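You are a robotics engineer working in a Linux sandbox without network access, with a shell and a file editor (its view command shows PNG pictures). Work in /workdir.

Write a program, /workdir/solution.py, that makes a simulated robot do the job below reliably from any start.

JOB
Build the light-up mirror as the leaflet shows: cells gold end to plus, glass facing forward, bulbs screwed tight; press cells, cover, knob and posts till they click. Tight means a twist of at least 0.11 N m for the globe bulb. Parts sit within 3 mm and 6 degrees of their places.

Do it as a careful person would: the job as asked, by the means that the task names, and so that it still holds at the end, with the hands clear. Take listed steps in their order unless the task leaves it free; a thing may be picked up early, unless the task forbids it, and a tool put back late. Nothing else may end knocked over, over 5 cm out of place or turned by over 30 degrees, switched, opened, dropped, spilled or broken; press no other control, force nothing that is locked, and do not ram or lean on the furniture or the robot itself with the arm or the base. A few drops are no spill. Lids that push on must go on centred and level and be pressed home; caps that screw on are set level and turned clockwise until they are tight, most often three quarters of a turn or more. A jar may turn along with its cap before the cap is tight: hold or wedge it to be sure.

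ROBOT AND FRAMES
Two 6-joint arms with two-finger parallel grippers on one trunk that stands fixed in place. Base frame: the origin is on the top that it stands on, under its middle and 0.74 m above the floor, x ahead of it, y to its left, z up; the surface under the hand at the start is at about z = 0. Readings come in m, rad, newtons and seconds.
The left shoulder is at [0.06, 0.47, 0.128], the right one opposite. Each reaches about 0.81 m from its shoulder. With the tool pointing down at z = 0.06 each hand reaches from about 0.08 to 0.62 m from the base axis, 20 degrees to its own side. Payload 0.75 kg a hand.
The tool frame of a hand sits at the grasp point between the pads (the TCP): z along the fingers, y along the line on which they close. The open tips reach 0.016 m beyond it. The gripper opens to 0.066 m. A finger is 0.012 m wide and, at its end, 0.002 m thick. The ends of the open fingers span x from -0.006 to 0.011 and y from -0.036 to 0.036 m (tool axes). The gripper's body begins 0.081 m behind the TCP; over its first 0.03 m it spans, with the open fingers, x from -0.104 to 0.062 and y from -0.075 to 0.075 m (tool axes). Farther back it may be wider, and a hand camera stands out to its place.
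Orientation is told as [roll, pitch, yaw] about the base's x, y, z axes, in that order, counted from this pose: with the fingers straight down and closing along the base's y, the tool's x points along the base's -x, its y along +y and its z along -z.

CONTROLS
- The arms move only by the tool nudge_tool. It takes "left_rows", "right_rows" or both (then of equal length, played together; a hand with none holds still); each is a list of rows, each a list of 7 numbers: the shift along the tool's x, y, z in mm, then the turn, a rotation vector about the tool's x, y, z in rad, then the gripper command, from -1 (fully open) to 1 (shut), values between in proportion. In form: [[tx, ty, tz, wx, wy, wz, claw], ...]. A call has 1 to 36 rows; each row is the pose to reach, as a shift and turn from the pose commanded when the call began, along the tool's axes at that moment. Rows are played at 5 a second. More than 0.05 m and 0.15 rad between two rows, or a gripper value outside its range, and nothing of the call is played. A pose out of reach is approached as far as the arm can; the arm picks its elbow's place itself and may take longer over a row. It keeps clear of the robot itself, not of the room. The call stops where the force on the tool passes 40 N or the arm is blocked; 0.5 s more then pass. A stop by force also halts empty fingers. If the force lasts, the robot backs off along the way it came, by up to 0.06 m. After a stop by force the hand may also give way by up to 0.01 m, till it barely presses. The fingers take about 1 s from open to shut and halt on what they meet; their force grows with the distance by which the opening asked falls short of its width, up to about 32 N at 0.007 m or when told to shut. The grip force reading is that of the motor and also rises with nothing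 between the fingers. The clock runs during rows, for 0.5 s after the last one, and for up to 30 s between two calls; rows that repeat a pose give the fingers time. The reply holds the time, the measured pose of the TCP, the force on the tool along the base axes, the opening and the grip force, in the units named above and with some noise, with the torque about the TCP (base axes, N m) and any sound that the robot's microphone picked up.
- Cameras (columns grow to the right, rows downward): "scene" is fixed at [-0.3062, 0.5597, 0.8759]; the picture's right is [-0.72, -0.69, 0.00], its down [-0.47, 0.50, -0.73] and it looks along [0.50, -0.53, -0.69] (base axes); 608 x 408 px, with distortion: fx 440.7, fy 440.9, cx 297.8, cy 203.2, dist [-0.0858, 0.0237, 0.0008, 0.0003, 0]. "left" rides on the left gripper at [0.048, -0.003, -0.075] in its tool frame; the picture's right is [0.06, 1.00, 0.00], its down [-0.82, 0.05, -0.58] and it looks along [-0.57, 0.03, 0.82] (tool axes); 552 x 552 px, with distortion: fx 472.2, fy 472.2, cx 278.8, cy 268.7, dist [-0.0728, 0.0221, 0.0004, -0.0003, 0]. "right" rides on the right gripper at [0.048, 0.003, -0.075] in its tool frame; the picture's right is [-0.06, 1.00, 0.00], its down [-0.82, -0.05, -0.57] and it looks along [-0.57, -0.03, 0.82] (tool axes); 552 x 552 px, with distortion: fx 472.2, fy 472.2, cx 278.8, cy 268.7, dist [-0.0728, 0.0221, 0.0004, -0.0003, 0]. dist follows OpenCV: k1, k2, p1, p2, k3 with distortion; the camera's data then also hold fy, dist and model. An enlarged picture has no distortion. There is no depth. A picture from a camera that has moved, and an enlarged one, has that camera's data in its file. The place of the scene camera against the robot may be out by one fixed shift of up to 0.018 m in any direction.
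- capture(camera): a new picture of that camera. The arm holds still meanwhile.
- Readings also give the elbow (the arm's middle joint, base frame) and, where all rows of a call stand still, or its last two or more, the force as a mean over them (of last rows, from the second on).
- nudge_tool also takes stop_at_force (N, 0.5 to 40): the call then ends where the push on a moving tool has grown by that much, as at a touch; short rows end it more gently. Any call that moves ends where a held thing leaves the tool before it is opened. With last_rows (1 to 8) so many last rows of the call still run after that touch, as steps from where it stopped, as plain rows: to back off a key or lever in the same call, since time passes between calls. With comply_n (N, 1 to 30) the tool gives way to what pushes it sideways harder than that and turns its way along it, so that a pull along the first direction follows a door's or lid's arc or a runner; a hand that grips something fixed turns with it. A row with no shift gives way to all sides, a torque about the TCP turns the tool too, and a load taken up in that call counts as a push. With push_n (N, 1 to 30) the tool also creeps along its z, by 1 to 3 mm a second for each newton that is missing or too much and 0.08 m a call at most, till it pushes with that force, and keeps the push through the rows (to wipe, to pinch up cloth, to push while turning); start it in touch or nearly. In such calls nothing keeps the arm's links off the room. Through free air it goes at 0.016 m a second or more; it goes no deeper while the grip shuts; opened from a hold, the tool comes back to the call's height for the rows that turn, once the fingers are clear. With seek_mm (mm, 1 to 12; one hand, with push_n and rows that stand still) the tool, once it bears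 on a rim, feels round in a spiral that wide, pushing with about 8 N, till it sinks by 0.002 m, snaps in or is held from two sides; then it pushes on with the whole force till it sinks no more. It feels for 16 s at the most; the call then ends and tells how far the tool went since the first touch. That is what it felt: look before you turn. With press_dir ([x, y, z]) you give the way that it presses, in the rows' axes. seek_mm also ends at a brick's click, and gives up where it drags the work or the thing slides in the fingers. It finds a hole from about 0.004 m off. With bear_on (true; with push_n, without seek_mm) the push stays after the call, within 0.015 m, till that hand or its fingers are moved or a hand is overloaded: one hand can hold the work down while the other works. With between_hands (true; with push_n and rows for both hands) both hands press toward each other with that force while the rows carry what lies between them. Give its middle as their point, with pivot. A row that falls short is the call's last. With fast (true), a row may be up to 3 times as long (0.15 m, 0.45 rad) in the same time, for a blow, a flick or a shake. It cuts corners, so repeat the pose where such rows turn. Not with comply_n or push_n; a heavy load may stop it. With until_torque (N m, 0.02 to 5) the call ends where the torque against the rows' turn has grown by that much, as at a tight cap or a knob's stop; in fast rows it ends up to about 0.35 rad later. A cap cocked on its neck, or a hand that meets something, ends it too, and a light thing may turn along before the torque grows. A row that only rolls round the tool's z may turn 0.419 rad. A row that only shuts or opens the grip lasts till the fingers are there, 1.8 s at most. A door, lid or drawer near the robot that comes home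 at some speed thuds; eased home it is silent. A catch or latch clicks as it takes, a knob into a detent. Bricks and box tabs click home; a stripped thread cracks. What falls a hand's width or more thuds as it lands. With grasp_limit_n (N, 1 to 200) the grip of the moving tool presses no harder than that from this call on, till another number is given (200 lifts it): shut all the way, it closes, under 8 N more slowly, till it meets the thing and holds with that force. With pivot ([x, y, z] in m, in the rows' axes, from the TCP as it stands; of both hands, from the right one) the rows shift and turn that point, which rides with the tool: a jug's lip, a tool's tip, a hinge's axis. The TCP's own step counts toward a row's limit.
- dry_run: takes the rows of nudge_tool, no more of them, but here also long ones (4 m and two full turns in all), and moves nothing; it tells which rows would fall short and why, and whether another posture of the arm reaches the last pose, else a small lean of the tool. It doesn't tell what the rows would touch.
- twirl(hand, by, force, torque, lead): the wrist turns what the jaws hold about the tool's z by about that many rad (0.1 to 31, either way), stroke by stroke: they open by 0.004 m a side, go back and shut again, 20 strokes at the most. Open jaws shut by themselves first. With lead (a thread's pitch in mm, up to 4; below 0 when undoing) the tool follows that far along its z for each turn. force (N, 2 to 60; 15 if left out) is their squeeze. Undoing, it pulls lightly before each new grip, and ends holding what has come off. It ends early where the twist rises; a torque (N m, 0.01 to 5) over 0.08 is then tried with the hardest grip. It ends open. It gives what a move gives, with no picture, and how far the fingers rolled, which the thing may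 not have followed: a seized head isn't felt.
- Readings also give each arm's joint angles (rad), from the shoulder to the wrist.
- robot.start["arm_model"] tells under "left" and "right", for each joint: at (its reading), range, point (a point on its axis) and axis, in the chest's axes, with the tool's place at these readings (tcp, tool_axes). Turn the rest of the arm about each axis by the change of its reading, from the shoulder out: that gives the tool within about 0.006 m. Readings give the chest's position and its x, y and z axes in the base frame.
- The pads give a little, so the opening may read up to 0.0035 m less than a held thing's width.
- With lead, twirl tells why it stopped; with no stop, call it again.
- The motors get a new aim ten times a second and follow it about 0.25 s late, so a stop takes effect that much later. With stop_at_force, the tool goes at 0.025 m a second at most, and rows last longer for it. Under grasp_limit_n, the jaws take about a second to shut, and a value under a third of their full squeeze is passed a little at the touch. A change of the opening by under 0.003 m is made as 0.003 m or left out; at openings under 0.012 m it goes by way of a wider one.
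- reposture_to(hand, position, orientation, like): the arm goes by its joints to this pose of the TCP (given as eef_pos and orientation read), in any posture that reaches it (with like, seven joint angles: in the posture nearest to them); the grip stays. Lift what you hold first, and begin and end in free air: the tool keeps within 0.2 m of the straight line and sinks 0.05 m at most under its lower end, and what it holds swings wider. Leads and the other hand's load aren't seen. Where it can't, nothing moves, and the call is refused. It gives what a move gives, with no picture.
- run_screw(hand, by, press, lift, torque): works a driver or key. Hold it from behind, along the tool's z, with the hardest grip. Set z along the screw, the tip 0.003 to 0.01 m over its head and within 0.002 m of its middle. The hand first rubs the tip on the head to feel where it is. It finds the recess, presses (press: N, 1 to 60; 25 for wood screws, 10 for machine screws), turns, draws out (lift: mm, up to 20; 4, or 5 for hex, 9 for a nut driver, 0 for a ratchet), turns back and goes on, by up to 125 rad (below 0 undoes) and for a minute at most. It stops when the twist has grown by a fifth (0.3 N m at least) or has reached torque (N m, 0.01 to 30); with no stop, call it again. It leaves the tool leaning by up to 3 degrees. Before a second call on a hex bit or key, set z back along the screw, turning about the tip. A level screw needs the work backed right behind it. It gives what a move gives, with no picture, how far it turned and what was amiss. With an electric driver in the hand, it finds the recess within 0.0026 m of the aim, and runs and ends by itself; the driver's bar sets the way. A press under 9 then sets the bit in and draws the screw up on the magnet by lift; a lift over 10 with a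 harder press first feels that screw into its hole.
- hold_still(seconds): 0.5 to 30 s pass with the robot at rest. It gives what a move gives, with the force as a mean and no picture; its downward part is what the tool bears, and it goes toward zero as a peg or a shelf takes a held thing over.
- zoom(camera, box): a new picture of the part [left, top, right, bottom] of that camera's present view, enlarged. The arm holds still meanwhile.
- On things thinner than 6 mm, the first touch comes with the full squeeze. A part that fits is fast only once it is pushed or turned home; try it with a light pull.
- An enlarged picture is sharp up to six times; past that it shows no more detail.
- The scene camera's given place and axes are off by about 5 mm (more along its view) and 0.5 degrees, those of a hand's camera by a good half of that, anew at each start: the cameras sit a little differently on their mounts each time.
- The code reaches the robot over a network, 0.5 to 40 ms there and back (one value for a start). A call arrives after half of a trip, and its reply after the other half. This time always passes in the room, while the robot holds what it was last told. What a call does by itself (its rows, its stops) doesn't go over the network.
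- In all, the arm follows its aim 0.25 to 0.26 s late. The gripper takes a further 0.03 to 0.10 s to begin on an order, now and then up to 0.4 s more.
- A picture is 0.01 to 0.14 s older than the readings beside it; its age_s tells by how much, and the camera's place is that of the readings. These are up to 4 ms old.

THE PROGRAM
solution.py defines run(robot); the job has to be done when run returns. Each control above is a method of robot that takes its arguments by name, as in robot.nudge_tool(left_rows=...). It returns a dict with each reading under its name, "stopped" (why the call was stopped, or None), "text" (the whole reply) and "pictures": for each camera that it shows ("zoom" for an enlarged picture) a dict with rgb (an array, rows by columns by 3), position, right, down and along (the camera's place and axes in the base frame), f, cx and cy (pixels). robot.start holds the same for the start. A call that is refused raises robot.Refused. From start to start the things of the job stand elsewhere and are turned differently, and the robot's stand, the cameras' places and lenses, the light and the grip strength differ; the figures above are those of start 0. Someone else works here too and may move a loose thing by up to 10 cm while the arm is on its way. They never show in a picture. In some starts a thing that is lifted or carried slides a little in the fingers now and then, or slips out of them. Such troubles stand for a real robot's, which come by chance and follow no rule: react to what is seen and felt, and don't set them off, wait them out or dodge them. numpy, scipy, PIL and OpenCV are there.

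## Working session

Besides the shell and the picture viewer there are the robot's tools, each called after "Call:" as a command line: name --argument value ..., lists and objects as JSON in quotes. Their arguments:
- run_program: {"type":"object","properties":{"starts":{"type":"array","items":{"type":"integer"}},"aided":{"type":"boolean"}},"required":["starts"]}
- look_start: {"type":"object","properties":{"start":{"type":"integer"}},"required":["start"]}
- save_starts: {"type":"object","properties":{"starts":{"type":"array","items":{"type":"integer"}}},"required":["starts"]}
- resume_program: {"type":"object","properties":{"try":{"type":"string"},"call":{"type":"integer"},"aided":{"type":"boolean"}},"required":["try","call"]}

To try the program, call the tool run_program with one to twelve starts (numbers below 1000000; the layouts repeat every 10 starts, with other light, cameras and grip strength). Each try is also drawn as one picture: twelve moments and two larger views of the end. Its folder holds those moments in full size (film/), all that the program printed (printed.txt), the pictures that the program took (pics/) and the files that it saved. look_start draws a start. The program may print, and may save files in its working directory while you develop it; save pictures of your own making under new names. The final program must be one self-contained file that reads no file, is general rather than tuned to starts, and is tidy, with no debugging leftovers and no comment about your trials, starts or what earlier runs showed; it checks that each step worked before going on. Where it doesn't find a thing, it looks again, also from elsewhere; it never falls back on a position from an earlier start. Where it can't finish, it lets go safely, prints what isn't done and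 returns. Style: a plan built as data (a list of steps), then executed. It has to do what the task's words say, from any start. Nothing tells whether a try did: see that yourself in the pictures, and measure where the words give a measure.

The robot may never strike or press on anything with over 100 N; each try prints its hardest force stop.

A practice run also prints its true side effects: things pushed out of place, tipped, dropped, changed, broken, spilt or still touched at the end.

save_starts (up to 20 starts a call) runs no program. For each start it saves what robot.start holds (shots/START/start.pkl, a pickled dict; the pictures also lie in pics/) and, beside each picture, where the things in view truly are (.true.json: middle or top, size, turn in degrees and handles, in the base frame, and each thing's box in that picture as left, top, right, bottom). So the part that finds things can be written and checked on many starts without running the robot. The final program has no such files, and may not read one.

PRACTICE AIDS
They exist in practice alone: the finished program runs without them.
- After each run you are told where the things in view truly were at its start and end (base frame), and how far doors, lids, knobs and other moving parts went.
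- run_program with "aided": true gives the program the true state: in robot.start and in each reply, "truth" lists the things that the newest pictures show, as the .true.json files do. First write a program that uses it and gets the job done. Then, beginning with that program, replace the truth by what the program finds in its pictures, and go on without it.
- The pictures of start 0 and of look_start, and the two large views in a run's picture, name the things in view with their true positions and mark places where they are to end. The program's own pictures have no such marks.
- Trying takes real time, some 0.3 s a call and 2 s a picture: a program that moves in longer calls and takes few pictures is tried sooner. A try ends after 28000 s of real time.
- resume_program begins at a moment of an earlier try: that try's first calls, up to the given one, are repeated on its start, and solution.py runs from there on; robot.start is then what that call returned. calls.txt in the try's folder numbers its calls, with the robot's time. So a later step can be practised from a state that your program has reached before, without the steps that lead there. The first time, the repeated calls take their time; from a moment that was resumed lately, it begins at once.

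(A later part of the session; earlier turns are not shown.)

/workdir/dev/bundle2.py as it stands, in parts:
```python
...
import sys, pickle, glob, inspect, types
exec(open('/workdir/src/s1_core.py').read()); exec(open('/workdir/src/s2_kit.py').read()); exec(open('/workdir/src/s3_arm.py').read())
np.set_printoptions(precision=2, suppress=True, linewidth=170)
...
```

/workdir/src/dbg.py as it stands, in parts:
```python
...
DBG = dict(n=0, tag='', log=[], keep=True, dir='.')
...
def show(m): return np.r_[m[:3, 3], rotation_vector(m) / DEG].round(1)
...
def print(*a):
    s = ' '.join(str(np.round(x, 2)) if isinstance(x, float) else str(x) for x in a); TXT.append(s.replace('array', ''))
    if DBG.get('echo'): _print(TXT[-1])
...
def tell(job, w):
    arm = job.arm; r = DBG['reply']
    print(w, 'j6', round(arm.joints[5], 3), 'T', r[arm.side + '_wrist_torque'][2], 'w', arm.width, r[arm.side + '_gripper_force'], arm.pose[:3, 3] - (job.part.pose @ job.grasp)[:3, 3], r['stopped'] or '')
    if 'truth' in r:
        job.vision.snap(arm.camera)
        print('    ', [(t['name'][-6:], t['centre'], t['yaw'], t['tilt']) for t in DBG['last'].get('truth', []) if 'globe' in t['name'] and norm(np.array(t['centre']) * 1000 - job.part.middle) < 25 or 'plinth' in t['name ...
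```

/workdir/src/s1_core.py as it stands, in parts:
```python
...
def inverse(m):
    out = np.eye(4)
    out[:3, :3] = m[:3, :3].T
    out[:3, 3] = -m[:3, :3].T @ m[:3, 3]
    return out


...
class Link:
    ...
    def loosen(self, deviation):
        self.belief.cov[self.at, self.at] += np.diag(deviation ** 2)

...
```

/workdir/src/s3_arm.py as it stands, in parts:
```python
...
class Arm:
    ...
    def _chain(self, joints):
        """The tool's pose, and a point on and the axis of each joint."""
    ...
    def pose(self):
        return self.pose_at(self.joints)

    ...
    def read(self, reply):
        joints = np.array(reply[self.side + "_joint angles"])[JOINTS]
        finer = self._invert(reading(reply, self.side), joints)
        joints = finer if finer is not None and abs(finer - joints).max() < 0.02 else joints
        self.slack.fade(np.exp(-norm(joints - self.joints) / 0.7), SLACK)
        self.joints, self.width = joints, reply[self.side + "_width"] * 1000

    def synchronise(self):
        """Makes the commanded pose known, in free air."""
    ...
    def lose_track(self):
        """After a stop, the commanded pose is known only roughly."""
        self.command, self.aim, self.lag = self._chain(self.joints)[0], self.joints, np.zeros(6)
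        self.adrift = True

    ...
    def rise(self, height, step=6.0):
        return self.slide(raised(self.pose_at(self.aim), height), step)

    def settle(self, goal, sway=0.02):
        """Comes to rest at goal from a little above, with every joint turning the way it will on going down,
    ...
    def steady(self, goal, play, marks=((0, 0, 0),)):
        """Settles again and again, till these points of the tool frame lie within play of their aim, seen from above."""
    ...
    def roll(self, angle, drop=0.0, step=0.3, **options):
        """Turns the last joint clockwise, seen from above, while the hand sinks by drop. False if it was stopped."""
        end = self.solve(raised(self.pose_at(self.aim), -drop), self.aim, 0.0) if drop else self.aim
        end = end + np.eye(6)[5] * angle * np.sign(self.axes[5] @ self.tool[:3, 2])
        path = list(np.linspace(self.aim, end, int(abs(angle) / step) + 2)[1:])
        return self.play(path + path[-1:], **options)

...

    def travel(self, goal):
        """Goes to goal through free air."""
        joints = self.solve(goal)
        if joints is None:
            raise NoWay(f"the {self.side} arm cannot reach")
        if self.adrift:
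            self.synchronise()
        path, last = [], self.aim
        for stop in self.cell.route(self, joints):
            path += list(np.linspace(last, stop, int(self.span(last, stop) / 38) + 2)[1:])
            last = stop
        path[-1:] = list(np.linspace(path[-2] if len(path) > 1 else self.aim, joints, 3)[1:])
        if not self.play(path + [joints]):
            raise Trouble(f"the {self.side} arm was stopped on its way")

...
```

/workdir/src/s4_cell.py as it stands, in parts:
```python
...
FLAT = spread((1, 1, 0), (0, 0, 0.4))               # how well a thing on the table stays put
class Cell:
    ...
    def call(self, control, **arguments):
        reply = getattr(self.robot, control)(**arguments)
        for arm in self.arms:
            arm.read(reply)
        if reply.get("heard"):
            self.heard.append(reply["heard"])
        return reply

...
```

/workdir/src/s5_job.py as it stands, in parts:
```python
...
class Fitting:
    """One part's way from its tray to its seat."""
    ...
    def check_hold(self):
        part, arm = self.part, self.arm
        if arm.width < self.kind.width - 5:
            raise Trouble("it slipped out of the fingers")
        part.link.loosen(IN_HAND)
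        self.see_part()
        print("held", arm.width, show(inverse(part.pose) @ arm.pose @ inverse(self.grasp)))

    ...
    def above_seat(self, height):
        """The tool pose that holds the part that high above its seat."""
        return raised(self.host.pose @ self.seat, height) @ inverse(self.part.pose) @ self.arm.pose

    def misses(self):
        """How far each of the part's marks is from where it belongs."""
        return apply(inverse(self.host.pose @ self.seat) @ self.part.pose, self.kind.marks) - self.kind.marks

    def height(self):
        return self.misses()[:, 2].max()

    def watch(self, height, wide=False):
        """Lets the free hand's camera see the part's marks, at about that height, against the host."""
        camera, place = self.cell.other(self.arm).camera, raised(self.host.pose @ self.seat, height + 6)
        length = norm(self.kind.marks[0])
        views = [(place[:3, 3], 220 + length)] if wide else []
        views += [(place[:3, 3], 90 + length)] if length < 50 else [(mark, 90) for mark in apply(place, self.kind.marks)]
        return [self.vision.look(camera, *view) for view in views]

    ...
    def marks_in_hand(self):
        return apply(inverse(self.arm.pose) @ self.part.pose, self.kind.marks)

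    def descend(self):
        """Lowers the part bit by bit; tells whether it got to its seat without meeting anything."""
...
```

```bash
cd /workdir && cat src/s1_core.py
```

```text
"""Builds the light-up mirror with two arms.

One Kalman filter holds the errors of arms and cameras and the place of every part. It is corrected
by fitting the parts' outlines to pictures. The job is a list of steps (PLAN); for each, one hand
fetches and fits the part while the other hand's camera watches. Lengths are in mm, angles in rad.
"""
from collections import defaultdict
from dataclasses import dataclass
from itertools import product

import cv2
import numpy as np
from scipy.spatial import ConvexHull
from scipy.spatial.distance import cdist

DEG = np.pi / 180
X, Y, Z = np.eye(3)
norm = np.linalg.norm


class Trouble(Exception):
    """A step did not go as it should."""


class NoWay(Trouble):
    """An arm cannot get to where it should."""


# ---------------------------------------------------------------- rigid motions

def pose(place=(0, 0, 0), turn=(0, 0, 0)):
    """The 4 x 4 pose with this place and rotation vector."""
    m = np.eye(4)
    m[:3, :3] = cv2.Rodrigues(np.array(turn, float))[0]
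    m[:3, 3] = place
    return m


def turned(axis, angle):
    return pose(turn=axis * angle)


def raised(m, height):
    return pose(Z * height) @ m


def frame(x, y, z, place):
    """The pose with about these axes."""
    u, _, v = np.linalg.svd(np.c_[x, y, z])
    m = pose(place)
    m[:3, :3] = u @ v
    return m


def inverse(m):
    out = np.eye(4)
    out[:3, :3] = m[:3, :3].T
    out[:3, 3] = -m[:3, :3].T @ m[:3, 3]
    return out


def apply(m, points):
    return np.asarray(points, float) @ m[:3, :3].T + m[:3, 3]


def rotation_vector(m):
    return cv2.Rodrigues(np.ascontiguousarray(m[:3, :3]))[0].ravel()


def unit(v):
    return v / norm(v)


def adjoint(m):
    """Takes a small (shift, turn) in the axes of m to the same motion about the world's origin."""
    x, y, z = m[:3, 3]
    out = np.zeros((6, 6))
    out[:3, :3] = out[3:, 3:] = m[:3, :3]
    out[:3, 3:] = np.array([[0, -z, y], [z, 0, -x], [-y, x, 0]]) @ m[:3, :3]
    return out


def spread(shift, turn):
    """Six standard deviations from a shift in mm and a turn in degrees (one or three of each)."""
    return np.r_[np.ones(3) * shift, np.ones(3) * turn * DEG]


# ---------------------------------------------------------------- shapes

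class Solid:
    """A convex body that hides what lies behind it, except through the openings in its top."""

    def __init__(self, corners, openings=()):
        self.corners = np.array(corners, float)
        self.faces = np.unique(ConvexHull(self.corners).equations.round(6), axis=0)
        self.openings = np.array(openings, float).reshape(-1, 4)

    def hides(self, eye, points):
        at_eye = self.faces[:, :3] @ eye + self.faces[:, 3] + 0.35
        rate = (points - eye) @ self.faces[:, :3].T
        crossing = -at_eye / np.where(abs(rate) < 1e-9, 1e-9, rate)
        enter = np.where(rate < -1e-9, crossing, 0).max(1).clip(0)
        leave = np.where(rate < -1e-9, 1, crossing).min(1).clip(None, 1)
        hidden = enter < leave
        entry = eye + enter[:, None] * (points - eye)
        for opening in self.openings:
            within = [(abs(p[:, :2] - opening[:2]) < opening[2:] + 0.2).all(1) for p in (entry, points)]
            hidden &= ~(within[0] & within[1])
        return hidden


def unhidden(eye, points, bodies):
    """Which points no body hides from eye. A body is a pose with a list of solids."""
    free = np.ones(len(points), bool)
    for place, solids in bodies:
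        to_body = inverse(place)
        own_eye, ends = apply(to_body, eye), apply(to_body, points)
        for solid in solids:
            free[free] = ~solid.hides(own_eye, ends[free])
    return free


def corners(low, high):
    return [(x, y, z) for x in (low[0], high[0]) for y in (low[1], high[1]) for z in (low[2], high[2])]


def circle(centre, radius, axis, count):
    """Points on a circle, and its direction at each."""
    u = unit(np.cross(axis, X if abs(axis[0]) < 0.7 else Y))
    v = np.cross(axis, u)
    a = np.linspace(0, 2 * np.pi, count, endpoint=False)[:, None]
    return centre + radius * (np.cos(a) * u + np.sin(a) * v), np.cos(a) * v - np.sin(a) * u


class Shape:
    """What a thing shows to a camera: edges, round outlines, coloured spots and solids."""

    def __init__(self, step=1.5):
        self.step = step
        self.edges, self.rods, self.balls, self.solids, self.spots = [], [], [], [], {}

    def _along(self, a, b):
        count = max(2, int(norm(b - a) / self.step + 0.37))
        return a + (np.arange(count)[:, None] + 0.5) / count * (b - a)

    def line(self, a, b):
        a, b = np.array(a, float), np.array(b, float)
        points = self._along(a, b)
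        self.edges.append((points, np.tile(unit(b - a), (len(points), 1))))

    def rectangle(self, centre, half_x, half_y, trim=1.0):
        x, y, z = centre
        for k in (1, -1):
            self.line((x + k * half_x, y - half_y + trim, z), (x + k * half_x, y + half_y - trim, z))
            self.line((x - half_x + trim, y + k * half_y, z), (x + half_x - trim, y + k * half_y, z))

    def ring(self, centre, radius, axis=Z):
        self.edges.append(circle(centre, radius, axis, max(16, int(6 * radius / self.step))))

    def rod(self, a, b, radius):
        """The outline of a cylinder, or of a rounded edge."""
        a, b = np.array(a, float), np.array(b, float)
        self.rods.append((self._along(a, b), unit(b - a), radius))

    def ball(self, centre, radius):
        self.balls.append((np.array(centre, float), radius))
        bands = [circle(centre + Z * radius * np.sin(a), radius * np.cos(a), Z, 12)[0]
                 for a in np.linspace(-1.3, 1.3, 7)]
        self.solids.append(Solid(np.vstack(bands)))

    def cylinder(self, a, b, radius):
        """The outline and the solid of a cylinder, without its rims."""
        axis = unit(np.subtract(b, a))
        self.rod(a, b, radius)
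        self.solids.append(Solid(np.vstack([circle(end, radius, axis, 24)[0] for end in (a, b)])))

    def block(self, low, high, trim=1.0):
        """The twelve edges and the solid of a box."""
        low, high = np.array(low, float), np.array(high, float)
        self.solids.append(Solid(corners(low, high)))
        for start in np.array(corners(low, high)):
            for k, axis in enumerate((X, Y, Z)):
                if start[k] == low[k] and high[k] - low[k] > 2 * trim + 1:
                    self.line(start + axis * trim, start + axis * (high[k] - low[k] - trim))

    def paint(self, colour, xs, ys, zs):
        points = np.stack(np.meshgrid(xs, ys, zs), -1).reshape(-1, 3)
        self.spots[colour] = np.vstack([self.spots.get(colour, np.zeros((0, 3))), points])

    def outline(self, eye):
        """Points on all edges and on the outlines as seen from eye, with their directions."""
        parts = list(self.edges)
        for points, axis, radius in self.rods:
            to_eye = eye - points[0] - axis * ((eye - points[0]) @ axis)
            sine = min(1.0, radius / norm(to_eye))
            across = np.cross(axis, unit(to_eye)) * np.sqrt(1 - sine ** 2)
            for k in (1, -1):
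                parts.append((points + radius * (sine * unit(to_eye) + k * across), np.tile(axis, (len(points), 1))))
        for centre, radius in self.balls:
            to_eye, sine = unit(eye - centre), radius / norm(eye - centre)
            parts.append(circle(centre + to_eye * radius * sine, radius * np.sqrt(1 - sine ** 2), to_eye, 72))
        return np.vstack([p for p, _ in parts]), np.vstack([d for _, d in parts])

    def corners(self):
        return np.vstack([solid.corners for solid in self.solids])


# ---------------------------------------------------------------- pictures

# Each colour as (red against green, yellow against blue), in logarithms, and how far it may stray.
COLOURS = {"pink": (0.27, 0.13, 0.08, 0.11), "wood": (0.14, 0.26, 0.06, 0.10), "gold": (0.19, 0.50, 0.11, 0.24),
           "blue": (-0.20, -0.40, 0.24, 0.30), "white": (0.04, 0.09, 0.06, 0.10)}


class Picture:
    """An undistorted picture, as brightness and two colour contrasts."""

    def __init__(self, camera, shot):
        self.camera, self.rgb = camera, shot["rgb"]
        self.focal, self.centre = shot["f"], np.array([shot["cx"], shot["cy"]])
        self.size = np.array(self.rgb.shape[1::-1])
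        red, green, blue = cv2.split(np.log(cv2.GaussianBlur(self.rgb.astype(np.float32), (0, 0), 0.7) + 25))
        self.layers = np.dstack([(red + green + blue) / 3, red - green, (red + green) / 2 - blue])
        grain = np.median(norm(self.layers[:, 2:] - self.layers[:, :-2], axis=2)) / 2
        self.faint = max(0.008, 2.2 * float(grain))

    def project(self, points):
        return points[..., :2] / points[..., 2:].clip(1) * self.focal + self.centre

    def shows(self, pixels):
        return ((pixels > 4) & (pixels < self.size - 5)).all(-1)

    def sample(self, pixels):
        pixels = pixels.astype(np.float32)
        return cv2.remap(self.layers, pixels[..., 0], pixels[..., 1], cv2.INTER_LINEAR, None, cv2.BORDER_REPLICATE)

    def edges(self, pixels, normals, reach):
        """The offsets and strengths of the four strongest edges along each normal."""
        steps = np.arange(-reach - 2, reach + 3, dtype=float)
        lines = pixels[:, None] + steps[:, None] * normals[:, None]
        along = normals[:, None, ::-1] * (-1, 1)
        profile = sum(self.sample(lines + k * along) for k in (-1.5, 0, 1.5)) / 3
        slope = norm(profile[:, 2:] - profile[:, :-2], axis=2) / 2
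        a, b, c = slope[:, :-2], slope[:, 1:-1], slope[:, 2:]
        peaks = np.where((b > a) & (b >= c) & (b > self.faint), b, 0)
        best = np.arange(len(pixels))[:, None], np.argsort(-peaks, 1)[:, :4]
        between = (a - c)[best] / np.minimum(2 * (a - 2 * b + c)[best], -1e-9) * (peaks[best] > 0)
        return steps[2:-2][best[1]] + between, peaks[best].clip(0, 0.07)

    def edge_maps(self, slack):
        """For eight directions: how well an edge across it lies within slack pixels."""
        smooth = cv2.GaussianBlur(self.layers, (0, 0), 0.8)
        right, down = cv2.Sobel(smooth, -1, 1, 0) / 8, cv2.Sobel(smooth, -1, 0, 1) / 8
        disc = cv2.getStructuringElement(cv2.MORPH_ELLIPSE, (2 * int(slack / 2 + 0.5) + 1,) * 2)
        maps = []
        for angle in np.arange(8) * np.pi / 8:
            c, s = np.float32([np.cos(angle), np.sin(angle)])
            across = norm(right * c + down * s, axis=2) - norm(down * c - right * s, axis=2)
            maps.append(cv2.GaussianBlur(cv2.dilate((across / 0.025).clip(0, 1), disc), (0, 0), 0.5 + slack / 3))
        return np.array(maps)

    def colour_map(self, colour):
        *middle, stray_red, stray_yellow = COLOURS[colour]
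        contrast = cv2.GaussianBlur(self.layers, (0, 0), 1.5)
        miss = norm((contrast[..., 1:] - middle) / (stray_red, stray_yellow), axis=2)
        return (1.8 - miss).clip(0, 1) * (contrast[..., 0] > np.log(55))


# ---------------------------------------------------------------- what is believed about the world

class Belief:
    """Mean and covariance of the errors of all links, six numbers for each."""

    def __init__(self):
        self.mean, self.cov = np.zeros(0), np.zeros((0, 0))


class Link:
    """An uncertain pose in a chain of frames."""

    def __init__(self, belief, anchor, deviation):
        self.belief, self.at = belief, slice(len(belief.mean), len(belief.mean) + 6)
        belief.mean, belief.cov = np.pad(belief.mean, (0, 6)), np.pad(belief.cov, (0, 6))
        self.reset(anchor, deviation)

    @property
    def error(self):
        return self.belief.mean[self.at]

    def reset(self, anchor, deviation):
        self.anchor = anchor
        self.fade(0, deviation)

    def fade(self, keep, deviation):
        """Keeps only that share of what is known about this link."""
        self.belief.mean[self.at] *= keep
        self.belief.cov[self.at] *= keep
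        self.belief.cov[:, self.at] *= keep
        self.loosen(deviation * np.sqrt(1 - keep ** 2))

    def loosen(self, deviation):
        self.belief.cov[self.at, self.at] += np.diag(deviation ** 2)

    def after(self, parent):
        """Pose and Jacobian (world motion per error) of the frame that this link hangs on parent."""
        start, jacobian = parent.locate() if parent else (np.eye(4), np.zeros((6, len(self.belief.mean))))
        end = start @ self.anchor @ pose(self.error[:3], self.error[3:])
        jacobian[:, self.at] = adjoint(end)
        return end, jacobian


class Thing:
    """Something that stands on the table (parent None), in another thing or in a hand."""

    def __init__(self, belief, name, shape, parent=None, place=np.eye(4), deviation=spread(0, 0)):
        self.name, self.shape, self.parent = name, shape, parent
        self.link = Link(belief, place, deviation)
        self.known = False

    def locate(self):
        return self.link.after(self.parent)

    @property
    def pose(self):
        return self.locate()[0]

    @property
    def middle(self):
        points = self.shape.corners()
        return apply(self.pose, (points.min(0) + points.max(0)) / 2)

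    def hang(self, parent, world_pose, deviation):
        self.parent = parent
        self.link.reset(inverse(parent.pose) @ world_pose if parent else world_pose, deviation)


class Camera(Thing):
    def __init__(self, belief, name, shot, parent, parent_pose, deviation):
        place = frame(shot["right"], shot["down"], shot["along"], np.array(shot["position"]) * 1000)
        super().__init__(belief, name, None, parent, inverse(parent_pose) @ place, deviation)
        self.focal, self.centre = shot["f"], np.array([shot["cx"], shot["cy"]])
        self.size = np.array(shot["rgb"].shape[1::-1])


@dataclass
class Sight:
    """How well a picture bears out a thing's believed pose."""
    length: float = 0.0     # pixels of outline in view
    edges: float = 0.0      # the share of them that lies on edges
    colour: float = 1.0     # the share of its coloured spots that have their colour

    @property
    def quality(self):
        return self.edges * (0.4 + 0.6 * self.colour)

    @property
    def good(self):
        return self.length > 40 and self.edges > (0.42 if self.colour > 0.4 else 0.72)


class Vision:
    """Takes pictures and corrects the belief by them."""

    def __init__(self, robot, belief):
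        self.robot, self.belief = robot, belief
        self.things, self.arms = [], []

    def snap(self, camera, focus=None, span=None):
        """A picture of the whole view, or of about span mm round the point focus."""
        low, high = np.zeros(2), camera.size
        if focus is not None:
            point = apply(inverse(camera.pose), focus)
            share = np.clip(span * camera.focal / max(point[2], 1) / camera.size.min(), 0.2, 1)
            middle = point[:2] / max(point[2], 1) * camera.focal + camera.centre
            size = np.round(camera.size * share)
            low = np.clip(np.round(middle - size / 2), 0, camera.size - size)
            high = low + size
        reply = self.robot.zoom(camera=camera.name, box=[int(v) for v in (*low, *high)])
        return Picture(camera, reply["pictures"]["zoom"])

    def _in_view(self, picture, thing, place, point_sets):
        """For each set of points of a thing at that place: which are in the picture and not hidden."""
        camera = picture.camera.pose
        points = apply(place, np.vstack(point_sets))
        local = apply(inverse(camera), points)
        free = (local[:, 2] > 30) & picture.shows(picture.project(local))
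        bodies = [(place if t is thing else t.pose, t.shape.solids) for t in self.things if t.known or t is thing]
        bodies += [body for arm in self.arms for body in arm.bodies(picture.camera)]
        free[free] = unhidden(camera[:3, 3], points[free], bodies)
        return np.split(free, np.cumsum([len(s) for s in point_sets])[:-1])

    def _visible(self, picture, thing, place):
        """Masks of the visible points of a thing's outline and of each of its colours."""
        points, _ = thing.shape.outline(apply(inverse(place), picture.camera.pose[:3, 3]))
        outline, *spots = self._in_view(picture, thing, place, [points, *thing.shape.spots.values()])
        return outline, dict(zip(thing.shape.spots, spots))

    @staticmethod
    def _trace(picture, thing, place, mask):
        """World points, pixels, normals and pixel lengths of the masked points of an outline."""
        camera = picture.camera.pose
        points, directions = thing.shape.outline(apply(inverse(place), camera[:3, 3]))
        to_camera = inverse(camera) @ place
        pixels = picture.project(apply(to_camera, points[mask]))
        along = picture.project(apply(to_camera, points[mask] + 0.1 * directions[mask])) - pixels
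        length = norm(along, axis=1) + 1e-9
        normals = along[:, ::-1] * (-1, 1) / length[:, None]
        return apply(place, points[mask]), pixels, normals, length * 10 * thing.shape.step

    @staticmethod
    def _gradient(picture, points, normals):
        """Pixels that each world point moves along its normal, per world motion."""
        camera = picture.camera.pose
        local = apply(inverse(camera), points)
        pull = np.c_[normals, -(normals * local[:, :2]).sum(1) / local[:, 2]] * picture.focal / local[:, 2:]
        pull = pull @ camera[:3, :3].T
        return np.c_[pull, np.cross(points, pull)]

    def _solve(self, picture, prior, terms):
        """One step of the iterated filter. Returns the covariance that goes with the new mean."""
        count = len(prior)
        total, pull = np.zeros((count, count)), np.zeros(count)
        for thing, points, gradient, misses, weights in terms:
            relative = thing.locate()[1] - picture.camera.locate()[1]
            information = gradient.T @ (gradient * weights[:, None])
            to_world = adjoint(pose(points.mean(0)))
            floor = to_world @ np.diag(spread(0.08, 0.08) ** 2) @ to_world.T
            temper = np.linalg.inv(np.eye(6) + information @ floor)
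            total += relative.T @ temper @ information @ relative
            pull += relative.T @ temper @ gradient.T @ (weights * misses)
        cov = np.linalg.solve(np.eye(count) + self.belief.cov @ total, self.belief.cov)
        self.belief.mean = prior + cov @ (pull + total @ (self.belief.mean - prior))
        return (cov + cov.T) / 2

    def _align(self, picture, things, prior, widest):
        """Draws the outlines onto the picture's edges, within an ever narrower band."""
        cov, masks, bands = self.belief.cov, {}, {}
        for turn in range(9):
            terms = []
            for thing in things:
                place, jacobian = thing.locate()
                if turn in (0, 4):
                    masks[thing] = self._visible(picture, thing, place)[0]
                if masks[thing].sum() < 8:
                    continue
                points, pixels, normals, lengths = self._trace(picture, thing, place, masks[thing])
                gradient = self._gradient(picture, points, normals)
                if thing not in bands:
                    relative = jacobian - picture.camera.locate()[1]
                    doubt = (gradient @ (relative @ self.belief.cov @ relative.T) * gradient).sum(1)
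                    bands[thing] = np.clip(1.3 * np.sqrt(doubt.mean()), 1.5, widest)
                band = bands[thing] ** max(0, 1 - turn / 7)
                offsets, strengths = picture.edges(pixels, normals, int(2.5 * band) + 1)
                shares = strengths * np.exp(-0.5 * (offsets / band) ** 2)
                trust = shares.sum(1) / (shares.sum(1) + 0.01)
                misses = (shares * offsets).sum(1) / (shares.sum(1) + 1e-12)
                terms.append((thing, points, gradient, misses, trust * (lengths / 4).clip(0, 1) / (4 * band ** 2)))
            cov = self._solve(picture, prior, terms)
        return cov

    def judge(self, picture, thing):
        place = thing.pose
        outline, spots = self._visible(picture, thing, place)
        if outline.sum() < 8:
            return Sight()
        _, pixels, normals, lengths = self._trace(picture, thing, place, outline)
        offsets, strengths = picture.edges(pixels, normals, 2)
        slack = max(1.3, 0.4 * np.percentile(lengths, 80) / thing.shape.step)
        hits = ((abs(offsets) < slack) & (strengths > 0)).any(1)
        to_camera, matches = inverse(picture.camera.pose) @ place, []
        for colour, mask in spots.items():
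            if mask.any():
                column, row = picture.project(apply(to_camera, thing.shape.spots[colour][mask])).astype(int).T
                matches += list(picture.colour_map(colour)[row, column])
        return Sight(lengths.sum(), lengths @ hits / lengths.sum(), np.mean(matches) if len(matches) > 3 else 1.0)

    def fit(self, picture, things=None, start=None, widest=14):
        """Corrects the belief by the things that the picture bears out, and tells how well it shows each."""
        things = [t for t in things or self.things if t.known]
        prior, sights = self.belief.mean.copy(), {}
        things = [t for t in things if self._visible(picture, t, t.pose)[0].sum() >= 8]
        while things:
            self.belief.mean = (prior if start is None else start).copy()
            cov = self._align(picture, things, prior, widest)
            sights.update({t: self.judge(picture, t) for t in things})
            if all(sights[t].good for t in things):
                self.belief.cov = cov
                break
            things = [t for t in things if sights[t].good]
            self.belief.mean = prior.copy()
        return defaultdict(Sight, sights)

    def look(self, camera, focus=None, span=None):
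        return self.fit(self.snap(camera, focus, span))

    def search(self, picture, things, plane, reach, angles, step):
        """The likeliest motions of a group of things along the x-y plane of the frame plane."""
        to_camera = inverse(picture.camera.pose)
        slack = step * picture.focal / max(apply(to_camera, plane[:3, 3])[2], 60)
        colours = sorted({colour for thing in things for colour in thing.shape.spots})
        maps = np.concatenate([picture.edge_maps(slack), *[picture.colour_map(c)[None] for c in colours]])
        maps = np.pad(maps, ((0, 0), (1, 1), (1, 1)), constant_values=0.3).astype(np.float32)
        grid = [np.arange(-r, r + step / 2, step) for r in np.ones(2) * reach]
        shifts = np.stack(np.meshgrid(*grid, [0]), -1).reshape(-1, 3)
        seen_shifts = np.float32(shifts @ (to_camera @ plane)[:3, :3].T)
        found = []
        for angle in angles:
            motion = plane @ turned(Z, angle) @ inverse(plane)
            points, layers, weights = self._probes(picture, things, motion, colours)
            pixels = picture.project(np.float32(apply(to_camera, points)) + seen_shifts[:, None])
            pixels = np.clip(pixels + 1.5, 0, picture.size + 1).astype(int)
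            scores = maps[layers, pixels[..., 1], pixels[..., 0]] @ weights
            for _ in range(2):
                best = scores.argmax()
                found.append((scores[best], plane @ pose(shifts[best], Z * angle) @ inverse(plane)))
                scores[norm(shifts - shifts[best], axis=1) < 4 * step] = 0
        return [motion for _, motion in sorted(found, key=lambda item: -item[0])]

    def _probes(self, picture, things, motion, colours):
        """A thinned set of the points that the things would show, each with its map and weight."""
        eye = picture.camera.pose[:3, 3]
        bodies = [(motion @ thing.pose, thing.shape.solids) for thing in things]
        edges, spots = [], []
        for thing, (place, _) in zip(things, bodies):
            own_eye = apply(inverse(place), eye)
            sets = [thing.shape.outline(own_eye)[0], *thing.shape.spots.values()]
            masks = [unhidden(eye, apply(place, points), bodies) for points in sets]
            points, _, normals, lengths = self._trace(picture, thing, place, masks[0])
            edges.append(np.c_[points, np.round(np.arctan2(*normals.T[::-1]) * 8 / np.pi) % 8, lengths])
            for colour, own, mask in zip(thing.shape.spots, sets[1:], masks[1:]):
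                spots.append(np.c_[apply(place, own), np.tile((8 + colours.index(colour), 1), (len(own), 1))][mask])
        probes = []
        for group, count, share in ((edges, 170, 0.65), (spots, 50, 0.35)):
            if sum(map(len, group)):
                group = np.vstack(group)
                group = group[::len(group) // count + 1]
                probes.append(np.c_[group[:, :4], share * group[:, 4] / group[:, 4].sum()])
        probes = np.vstack(probes)
        return probes[:, :3], probes[:, 3].astype(int), probes[:, 4]

    def _mean_for(self, picture, things, motion):
        """The likeliest errors with which the things would appear as if they had made that motion."""
        prior = self.belief.mean.copy()
        to_camera = inverse(picture.camera.pose) @ motion
        marks = {t: t.shape.corners()[::len(t.shape.corners()) // 16 + 1] for t in things}
        aims = {t: picture.project(apply(to_camera @ t.pose, marks[t])) for t in things}
        for _ in range(4):
            terms = []
            for thing in things:
                points = apply(thing.pose, marks[thing])
                misses = aims[thing] - picture.project(apply(inverse(picture.camera.pose), points))
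                points, normals = points.repeat(2, 0), np.tile(np.eye(2), (len(points), 1))
                weights = picture.shows(aims[thing]).repeat(2) / 4.0
                terms.append((thing, points, self._gradient(picture, points, normals), misses.ravel(), weights))
            self._solve(picture, prior, terms)
        mean, self.belief.mean = self.belief.mean, prior
        return mean

    def acquire(self, picture, things, plane, reach, angles, step, deviation=None):
        """Searches for a group of things. With a deviation, the first of them is taken to have moved and
        its link is set anew; without, the miss is put down to the errors of arm and camera."""
        first, belief = things[0], self.belief
        was_known = [t.known for t in things]
        before, place = (belief.mean.copy(), belief.cov.copy(), first.link.anchor), first.pose
        for thing in things:
            thing.known = True
        results, tried = [(0, before)], []
        for motion in self.search(picture, things, plane, reach, angles, step):
            marks = apply(motion @ place, first.shape.corners())
            if len(tried) == 4 or any(abs(marks - other).max() < 1.5 * step for other in tried):
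                continue
            tried.append(marks)
            if deviation is None:
                sights = self.fit(picture, things, self._mean_for(picture, things, motion), widest=7)
            else:
                first.hang(first.parent, motion @ place, deviation)
                sights = self.fit(picture, things, widest=7)
            if sights[first].good:
                quality = np.average([sights[t].quality for t in things], weights=[sights[t].length for t in things])
                results.append((quality, (belief.mean, belief.cov, first.link.anchor)))
            belief.mean, belief.cov, first.link.anchor = before[0].copy(), before[1].copy(), before[2]
        quality, (belief.mean, belief.cov, first.link.anchor) = max(results, key=lambda result: result[0])
        if not quality:
            for thing, known in zip(things, was_known):
                thing.known = known
        return quality > 0
```

```bash
cd /workdir && cat src/s2_kit.py; ls runs/016* ; cat dev/resume.py dev/txt.sh; cat build.sh
```

```text
# ---------------------------------------------------------------- the kit
# A part's frame has the axes of the finished mirror: x to its back, y to the left, z up.

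def slab(shape, half_x, half_y, top, rounding, openings=(), bottom=0.3):
    """A plate with rounded corners and softened edges."""
    outline = []
    for k in (1, -1):
        x, y = half_x - rounding - 1, half_y - rounding - 1
        shape.rod((k * (half_x - 1), -y, top - 1), (k * (half_x - 1), y, top - 1), 1)
        shape.rod((-x, k * (half_y - 1), top - 1), (x, k * (half_y - 1), top - 1), 1)
        for j in (1, -1):
            centre = np.array([k * (half_x - rounding), j * (half_y - rounding), 0])
            outline += [centre + rounding * np.array([k * np.cos(a), j * np.sin(a), 0]) for a in np.arange(4) * 30 * DEG]
    shape.rectangle((0, 0, bottom), half_x - 0.2, half_y - 0.2, rounding + 1)
    shape.solids.append(Solid(outline + [p + Z * top for p in outline], openings))


def plinth_shape():
    s = Shape(2.0)
    bay, holes = (-25, 62, 34, 40), [(45, 100, 10.3, 12.3), (45, -100, 10.3, 12.3), (-30, -92, 3.3, 6.3)]
    slab(s, 70, 125, 30, 10, [(x, y, a + 1.5, b + 1.5) for x, y, a, b in [bay] + holes])
    for (x, y, a, b), wide, deep in [(bay, 1, 1)] + [(hole, 1.5, 2) for hole in holes]:
        s.rectangle((x, y, 30 - deep), a, b)
        s.rectangle((x, y, 30), a + wide, b + wide)
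    for x in (-40.5, -9.5):
        for side in (0.75, -0.75):
            for k in (1, -1):
                s.line((x + side, 11 + k, 30), (x + side, 11 + 4 * k, 30))
                s.line((x + k, 11 + side, 30), (x + 4 * k, 11 + side, 30))
    s.rod((-30, -30, 32), (-30, -30, 40), 3)
    s.paint("pink", (-64, -45, -15, 20, 64), np.linspace(-116, 0, 6), 30.2)
    s.paint("pink", (-64, 22, 64), np.linspace(20, 116, 5), 30.2)
    return s


def tray_shape(half_x=135, half_y=90, top=22, rounding=5):
    s = Shape(2.5)
    slab(s, half_x, half_y, top, rounding)
    s.paint("wood", np.linspace(8 - half_x, half_x - 8, 10), np.linspace(5 - half_y, half_y - 5, 6), top + 0.2)
    return s


def cell_shape(radius=8.9, minus=32.3, band=-14.2, plus=-30.7):
    s = Shape()
    s.cylinder((0, plus, 0), (0, minus, 0), radius)
    for y, inset in ((minus, 0.3), (band, 0), (plus, 0.3)):
        s.ring((0, y, 0), radius - inset, Y)
    for angle in np.arange(8) * 45 * DEG:
        x, z = 9.1 * np.cos(angle), 9.1 * np.sin(angle)
        s.paint("blue", x, np.linspace(-8, 28, 5), z)
        s.paint("gold", x, (-28, -23, -18), z)
    return s


def cover_shape(under=6.5, top=8.5, grip_x=6, grip_y=15.6, height=22, skirt_x=33.7, skirt_y=39.7, chamfer=1.5):
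    s = Shape()
    s.block((-37, -43, under), (37, 43, top), 2)
    s.block((-grip_x, -grip_y, top), (grip_x, grip_y, height), 1.5)
    s.block((-skirt_x, -skirt_y, chamfer), (skirt_x, skirt_y, under + 1), 2)
    s.rectangle((0, 0, 0), skirt_x - chamfer, skirt_y - chamfer)
    s.paint("white", (-30, -18, 18, 30), (-35, -12, 12, 35), top + 0.2)
    return s


def knob_shape(radius=12.85, seam=12, top=16.2, rim=12.2):
    s = Shape(1.2)
    s.cylinder((0, 0, 0), (0, 0, 16), radius)
    s.ring((0, 0, 0), radius)
    s.ring((0, 0, seam), radius)
    s.ring((0, 0, top), rim)
    s.paint("gold", (-7, 0, 7), (-7, 0, 7), 17)
    for angle in np.arange(12) * 30 * DEG:
        s.paint("gold", 13.1 * np.cos(angle), 13.1 * np.sin(angle), (3, 6, 9))
    return s


def post_shape(shoulder=144.1, peg=6, peg_y=6, groove=3.6, mouth=6.15, chamfer=1.55, foot=1.2, seam=23.9, half_x=9.9, half_y=11.9):
    s = Shape(1.8)
    s.solids.append(Solid(corners((-half_x, -half_y, foot), (half_x, half_y, shoulder))))
    s.block((-peg, -peg_y, shoulder - 1), (peg, peg_y, 155 - chamfer))
    s.rectangle((0, 0, 155), peg - chamfer, peg_y - chamfer)
    s.rectangle((0, 0, 0), half_x - foot, half_y - foot)
    s.rectangle((0, 0, foot), half_x, half_y)
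    s.rectangle((0, 0, seam), half_x, half_y)
    for k in (1, -1):
        for x in (half_x, mouth):
            s.line((k * x, -11, shoulder), (k * x, 11, shoulder))
        for y in (half_y, -half_y):
            s.line((k * half_x, y, 3), (k * half_x, y, shoulder - 1))
            s.line((k * groove, y, 28), (k * groove, y, shoulder - 12))
            s.line((k * mouth, y, shoulder), (k * half_x, y, shoulder))
    return s


def mirror_shape(half_x=2.8, half_y=91.9, height=119):
    s = Shape(2.0)
    s.block((-half_x, -half_y, 0), (half_x, half_y, height))
    return s


def rail_shape(top=30.6, pitch=62, outer=12.4, inner=8.9, half_x=16.05, half_y=122.1, bottom=0.1):
    s = Shape(2.0)
    slab(s, half_x, half_y, top, 4, bottom=bottom)
    for y in pitch * np.array([-1.5, -0.5, 0.5, 1.5]):
        s.ring((0, y, top + 0.1), outer)
        s.ring((0, y, top + 0.1), inner)
    s.paint("pink", (-10, 10), (-114, -62, 0, 62, 114), top + 0.2)
    s.paint("pink", (-16.1, 16.1), np.linspace(-105, 105, 8), 15)
    return s


def bulb_shape(radius=16.4, neck=9.95, collar=15.4, screw=6.6, inset=0.25):
    s = Shape(1.2)
    s.ball((0, 0, 40.5), radius)
    s.cylinder((0, 0, collar + 1), (0, 0, 22), neck)
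    s.solids.append(Solid(np.vstack([circle(Z * z, r, Z, 16)[0] for z, r in ((22, neck), (30, 12.6))])))
    s.ring((0, 0, collar), neck - inset)
    s.cylinder((0, 0, 4), (0, 0, collar), screw)
    s.paint("white", (-7, 0, 7), (-7, 0, 7), 40.5 + radius)
    return s


def magnifier_shape(centre=70.2, radius=27.3, half=4.2, glass=24.7, stem_x=2.8, stem_y=5.9):
    s = Shape()
    s.cylinder((-half, 0, centre), (half, 0, centre), radius)
    for x in (half, -half):
        s.ring((x * 0.9, 0, centre), radius - 0.2, X)
    s.ring((-half, 0, centre), glass, X)
    s.block((-stem_x, -stem_y, 0), (stem_x, stem_y, centre - radius + 1))
    for angle in np.arange(16) * 22.5 * DEG:
        s.paint("gold", 0, 28.2 * np.cos(angle), centre + 28.2 * np.sin(angle))
    return s


def finger_shape(opening):
    """The edges of a hand's fingers that its own camera sees, in the tool frame."""
    s = Shape(0.8)
    for k in (1, -1):
        def point(x, y, z):
            return x, k * (opening / 2 + y), z
        s.line(point(7.7, 0, 14.8), point(-0.5, 0, 14.9))
        s.line(point(-2.2, 0.2, 13.1), point(-23.3, 6.0, -45))
        s.line(point(8.3, 3.45, 13.3), point(14.0, 15.8, -15))
    return s
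calls.pkl
calls.txt
dbg.txt
film
film.png
log.pkl
pics
printed.txt
solution.py
states.pkl
"""python dev/resume.py RUN K [extra files] : builds a solution.py that goes on from step K of that run"""
import sys,pickle,glob,base64,zlib,subprocess
d=glob.glob(f'/workdir/runs/{sys.argv[1]}*')[0]; k=int(sys.argv[2])
S=pickle.load(open(d+'/states.pkl','rb'))[k]; S['k']=k
open('/tmp/state.py','w').write('import base64, zlib\nSTATE = pickle.loads(zlib.decompress(base64.b64decode(%r)))\n'%base64.b64encode(zlib.compress(pickle.dumps(S))))
subprocess.run(['sh','/workdir/build.sh','src/dbg.py','/tmp/state.py']+sys.argv[3:]); print(d.split('/')[-1],'call',S['call'])
#!/bin/sh
# txt.sh RUN [from-pattern] : dbg text without picture lines
f=$(ls -d /workdir/runs/$1* | head -1)/dbg.txt
sed -n "/${2:-==}/,\$p" $f | grep -v '^  #' | grep -v '^  File\|^    [ a-zA-Z~^]\|^Traceback' | sed 's/  */ /g' | cut -c1-${3:-150}
#!/bin/sh
# build.sh            -> final solution.py ; build.sh a.py b.py -> with dev files appended
cd /workdir; cat src/s[0-9]_*.py "$@" > solution.py
```

```bash
cd /workdir && grep -A1 -E '^(stroke|tight|more)' runs/016*/dbg.txt | grep -v '^--' | cut -c1-260 | sed -n '1,3p;11,18p;29,40p'; tail -5 runs/016*/calls.txt | cut -c1-200; cat runs/016*/printed.txt | head -30
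```

```text
stroke j6 -1.4 T 0.04 w 31.0 15.5 [-1.18  0.3  -0.17] 
     [('e bulb', [0.222, 0.094, 0.202], 139.0, 1), ('plinth', [0.176, 0.0, 0.021], -90.0, 0)]
stroke j6 -1.39 T 0.04 w 31.0 15.7 [-1.38  0.51 -1.  ] 
stroke j6 -1.4 T 0.04 w 31.5 15.5 [-1.89  0.91 -2.53] 
     [('e bulb', [0.22, 0.094, 0.196], 58.0, 2), ('plinth', [0.176, 0.0, 0.021], -90.0, 0)]
stroke j6 -0.61 T -0.13 w 31.5 16.5 [-1.4   0.81 -3.43] stopped in row 21 (left hand): the torque grew by the amount asked; the commanded pose is now the measured one
     [('e bulb', [0.22, 0.094, 0.195], -56.0, 1), ('plinth', [0.176, 0.0, 0.021], -90.0, 0)]
tight True j6 -0.69 T 0.07 w 31.5 32.3 [-0.82  0.81 -3.84] stopped in row 9 (left hand): the torque grew by the amount asked; the commanded pose is now the measured one
     [('e bulb', [0.221, 0.094, 0.195], -60.0, 1), ('plinth', [0.176, 0.0, 0.021], -90.0, 0)]
stroke j6 -1.4 T 0.07 w 30.7 16.3 [-0.65  0.61 -0.88] 
     [('e bulb', [0.221, 0.032, 0.202], 140.0, 0), ('plinth', [0.176, 0.0, 0.021], -90.0, 0)]
stroke j6 -0.56 T -0.14 w 31.5 15.5 [-0.96  1.03 -2.36] stopped in row 21 (left hand): the torque grew by the amount asked; the commanded pose is now the measured one
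     [('e bulb', [0.22, 0.032, 0.194], -53.0, 1), ('plinth', [0.177, 0.001, 0.021], -90.0, 0)]
tight True j6 -0.71 T -0.02 w 31.2 32.7 [-6.    2.13  5.64] stopped in row 11 (left hand): the torque grew by the amount asked; the commanded pose is now the measured one
     [('e bulb', [0.215, 0.033, 0.202], -61.0, 2), ('plinth', [0.177, 0.001, 0.021], -90.0, 0)]
more j6 -0.71 T 0.0 w 31.2 32.5 [-5.99  3.43 11.34] 
     [('e bulb', [0.216, 0.034, 0.208], -61.0, 3), ('plinth', [0.177, 0.001, 0.021], -90.0, 0)]
more j6 -0.73 T 0.0 w 31.2 32.1 [-6.09  4.03 11.56] 
     [('e bulb', [0.215, 0.035, 0.208], -62.0, 3), ('plinth', [0.177, 0.001, 0.021], -90.0, 0)]
more j6 -0.74 T 0.07 w 31.2 32.6 [-5.79  4.32 12.85] 
     [('e bulb', [0.216, 0.035, 0.21], -63.0, 3), ('plinth', [0.177, 0.001, 0.021], -90.0, 0)]
more j6 -0.76 T 0.04 w 31.2 32.1 [-5.79  4.43 13.14] 
     [('e bulb', [0.216, 0.035, 0.21], -64.0, 3), ('plinth', [0.177, 0.001, 0.021], -90.0, 0)]
524 1017.5 s nudge_tool
525 1020.0 s nudge_tool
526 1021.1 s nudge_tool
527 1021.2 s zoom
528 1021.7 s zoom
real 729 pics 49
```

```bash
cd /workdir && python - <<'E'
import re
p='src/s3_arm.py'; s=open(p).read()
s=s.replace("""        self.command, self.aim, self.lag = self._chain(self.joints)[0], self.joints, np.zeros(6)
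        self.adrift = True""","""        self.command, self.aim, self.adrift = self._chain(self.joints)[0], self.joints, True
        self.lag, self.trend = np.zeros((2, 6))""")
s=s.replace("""    def travel(self, goal):""","""    def seek(self, width, force):
        \"\"\"Feels round for the way down, and pushes what it holds in.\"\"\"
        down = -self._chain(self.joints)[0][2, :3]
        self.cell.call("nudge_tool", **{self.side + "_rows": [[0, 0, 0, 0, 0, 0, 1 - self.opening / 33]] * 2},
                       push_n=force, seek_mm=width, press_dir=list(down))
        self.lose_track()

    def travel(self, goal):""")
open(p,'w').write(s)
E
cat > /tmp/x.py <<'E'
def only(robot): return [11, 16]
def more(job):
    for i in range(14):
        job.arm.roll(0.03, 0, 0.011); tell(job, 'more')
        if job.cell.heard: break
    job.arm.roll(-0.05, 0, 0.02)
DBG['more'] = more
def insert(self):
    kind, arm = self.kind, self.arm
    arm.travel(self.above_seat(kind.depth + 25))
    arm.settle(self.above_seat(kind.depth + 12))
    self.check_hold()
    viewpoints = self.viewpoints()
    next(viewpoints, None); next(viewpoints, None)
    for probe in [(1.5,0,0),(-1.5,0,0),(0,2,0),(-2,-2,0),(3,0,0)]:
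        probe=np.array(probe)
        arm.steady(pose(probe) @ self.above_seat(kind.depth + 3), kind.play, self.marks_in_hand())
        self.watch(kind.depth)
        print("hover", probe, self.misses().ravel())
        if not self.descend():
            self.watch(self.height()); print("stuck", self.misses().ravel())
            t=DBG['reply']['clock']
            arm.seek(4, 8); print(DBG['reply']['text'][:300].replace('\n',' '), DBG['reply']['clock']-t)
            self.watch(self.height()); print("sought", self.misses().ravel(), show(self.host.pose), show(inverse(self.part.pose) @ arm.pose @ inverse(self.grasp)))
        arm.rise(kind.depth + 14 - self.height())
        arm.synchronise()
        self.check_hold(); self.cell.things[0].link.loosen(FLAT / 3); self.watch(kind.depth, True)
Fitting.insert = insert
Fitting.release = lambda s: 0
E
python dev/resume.py 016 11 /tmp/x.py
```

```text
016_start2 call 353
```

Call:
resume_program --try "016_start2" --call 353 --aided true

```text
start 2: the program ran to its end; ended at 927 s after 122 calls; force stops 0; side effects: mirror spot is still touched; picture: runs/017_start2/film.png
truly, at the start (base frame, m): mirror panel middle [0.184, 0.314, 0.066], turned -6.0 degrees; bulb rail middle [0.171, 0.19, 0.04], turned -6.0 degrees; round magnifier middle [0.178, 0.252, 0.055], turned -6.0 degrees; blue cell middle [0.166, -0.229, 0.031], turned -90.0 degrees; blue cell middle [0.165, -0.315, 0.031], turned -90.0 degrees; battery cover middle [0.091, -0.237, 0.033], turned -90.0 degrees; dimmer knob middle [0.091, -0.327, 0.031], turned -90.0 degrees; grooved post middle [0.093, 0.261, 0.084], turned -96.0 degrees; grooved post middle [0.262, 0.243, 0.084], turned -96.0 degrees; globe bulb middle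 [0.224, -0.233, 0.035], turned -90.0 degrees; globe bulb middle [0.224, -0.313, 0.035], turned -90.0 degrees; globe bulb middle [0.284, -0.233, 0.035], turned -90.0 degrees; globe bulb middle [0.284, -0.313, 0.035], turned -90.0 degrees; bulb holder middle [0.179, -0.272, 0.014], turned -90.0 degrees; frame holder middle [0.178, 0.252, 0.012], turned -96.0 degrees
truly, at the end (base frame, m): mirror panel middle [0.222, 0.0, 0.09], turned -90.0 degrees; bulb rail middle [0.222, 0.001, 0.166], turned -90.0 degrees; round magnifier middle [0.156, -0.091, 0.091], turned -89.0 degrees; blue cell middle [0.165, -0.23, 0.031], turned -91.0 degrees; battery cover middle [0.09, -0.237, 0.033], turned -91.0 degrees; grooved post middle [0.221, 0.101, 0.084], turned -89.0 degrees; grooved post middle [0.222, -0.099, 0.084], turned -89.0 degrees; globe bulb middle [0.222, 0.094, 0.194], turned -60.0 degrees; globe bulb middle [0.222, 0.032, 0.194], turned -60.0 degrees; globe bulb middle [0.283, -0.234, 0.035], turned -91.0 degrees; globe bulb middle [0.283, -0.314, 0.035], turned -91.0 degrees; mirror plinth middle [0.177, 0.0, 0.021], turned -90.0 degrees; bulb holder middle [0.178, -0.273, 0.014], turned -91.0 degrees; mirror leaflet middle [0.446, 0.0, 0.133], turned -90.0 degrees; frame holder middle [0.177, 0.252, 0.012], turned -96.0 degrees
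EXC 16magnifier Trouble('it is not where it was')
real 420 pics 15
```

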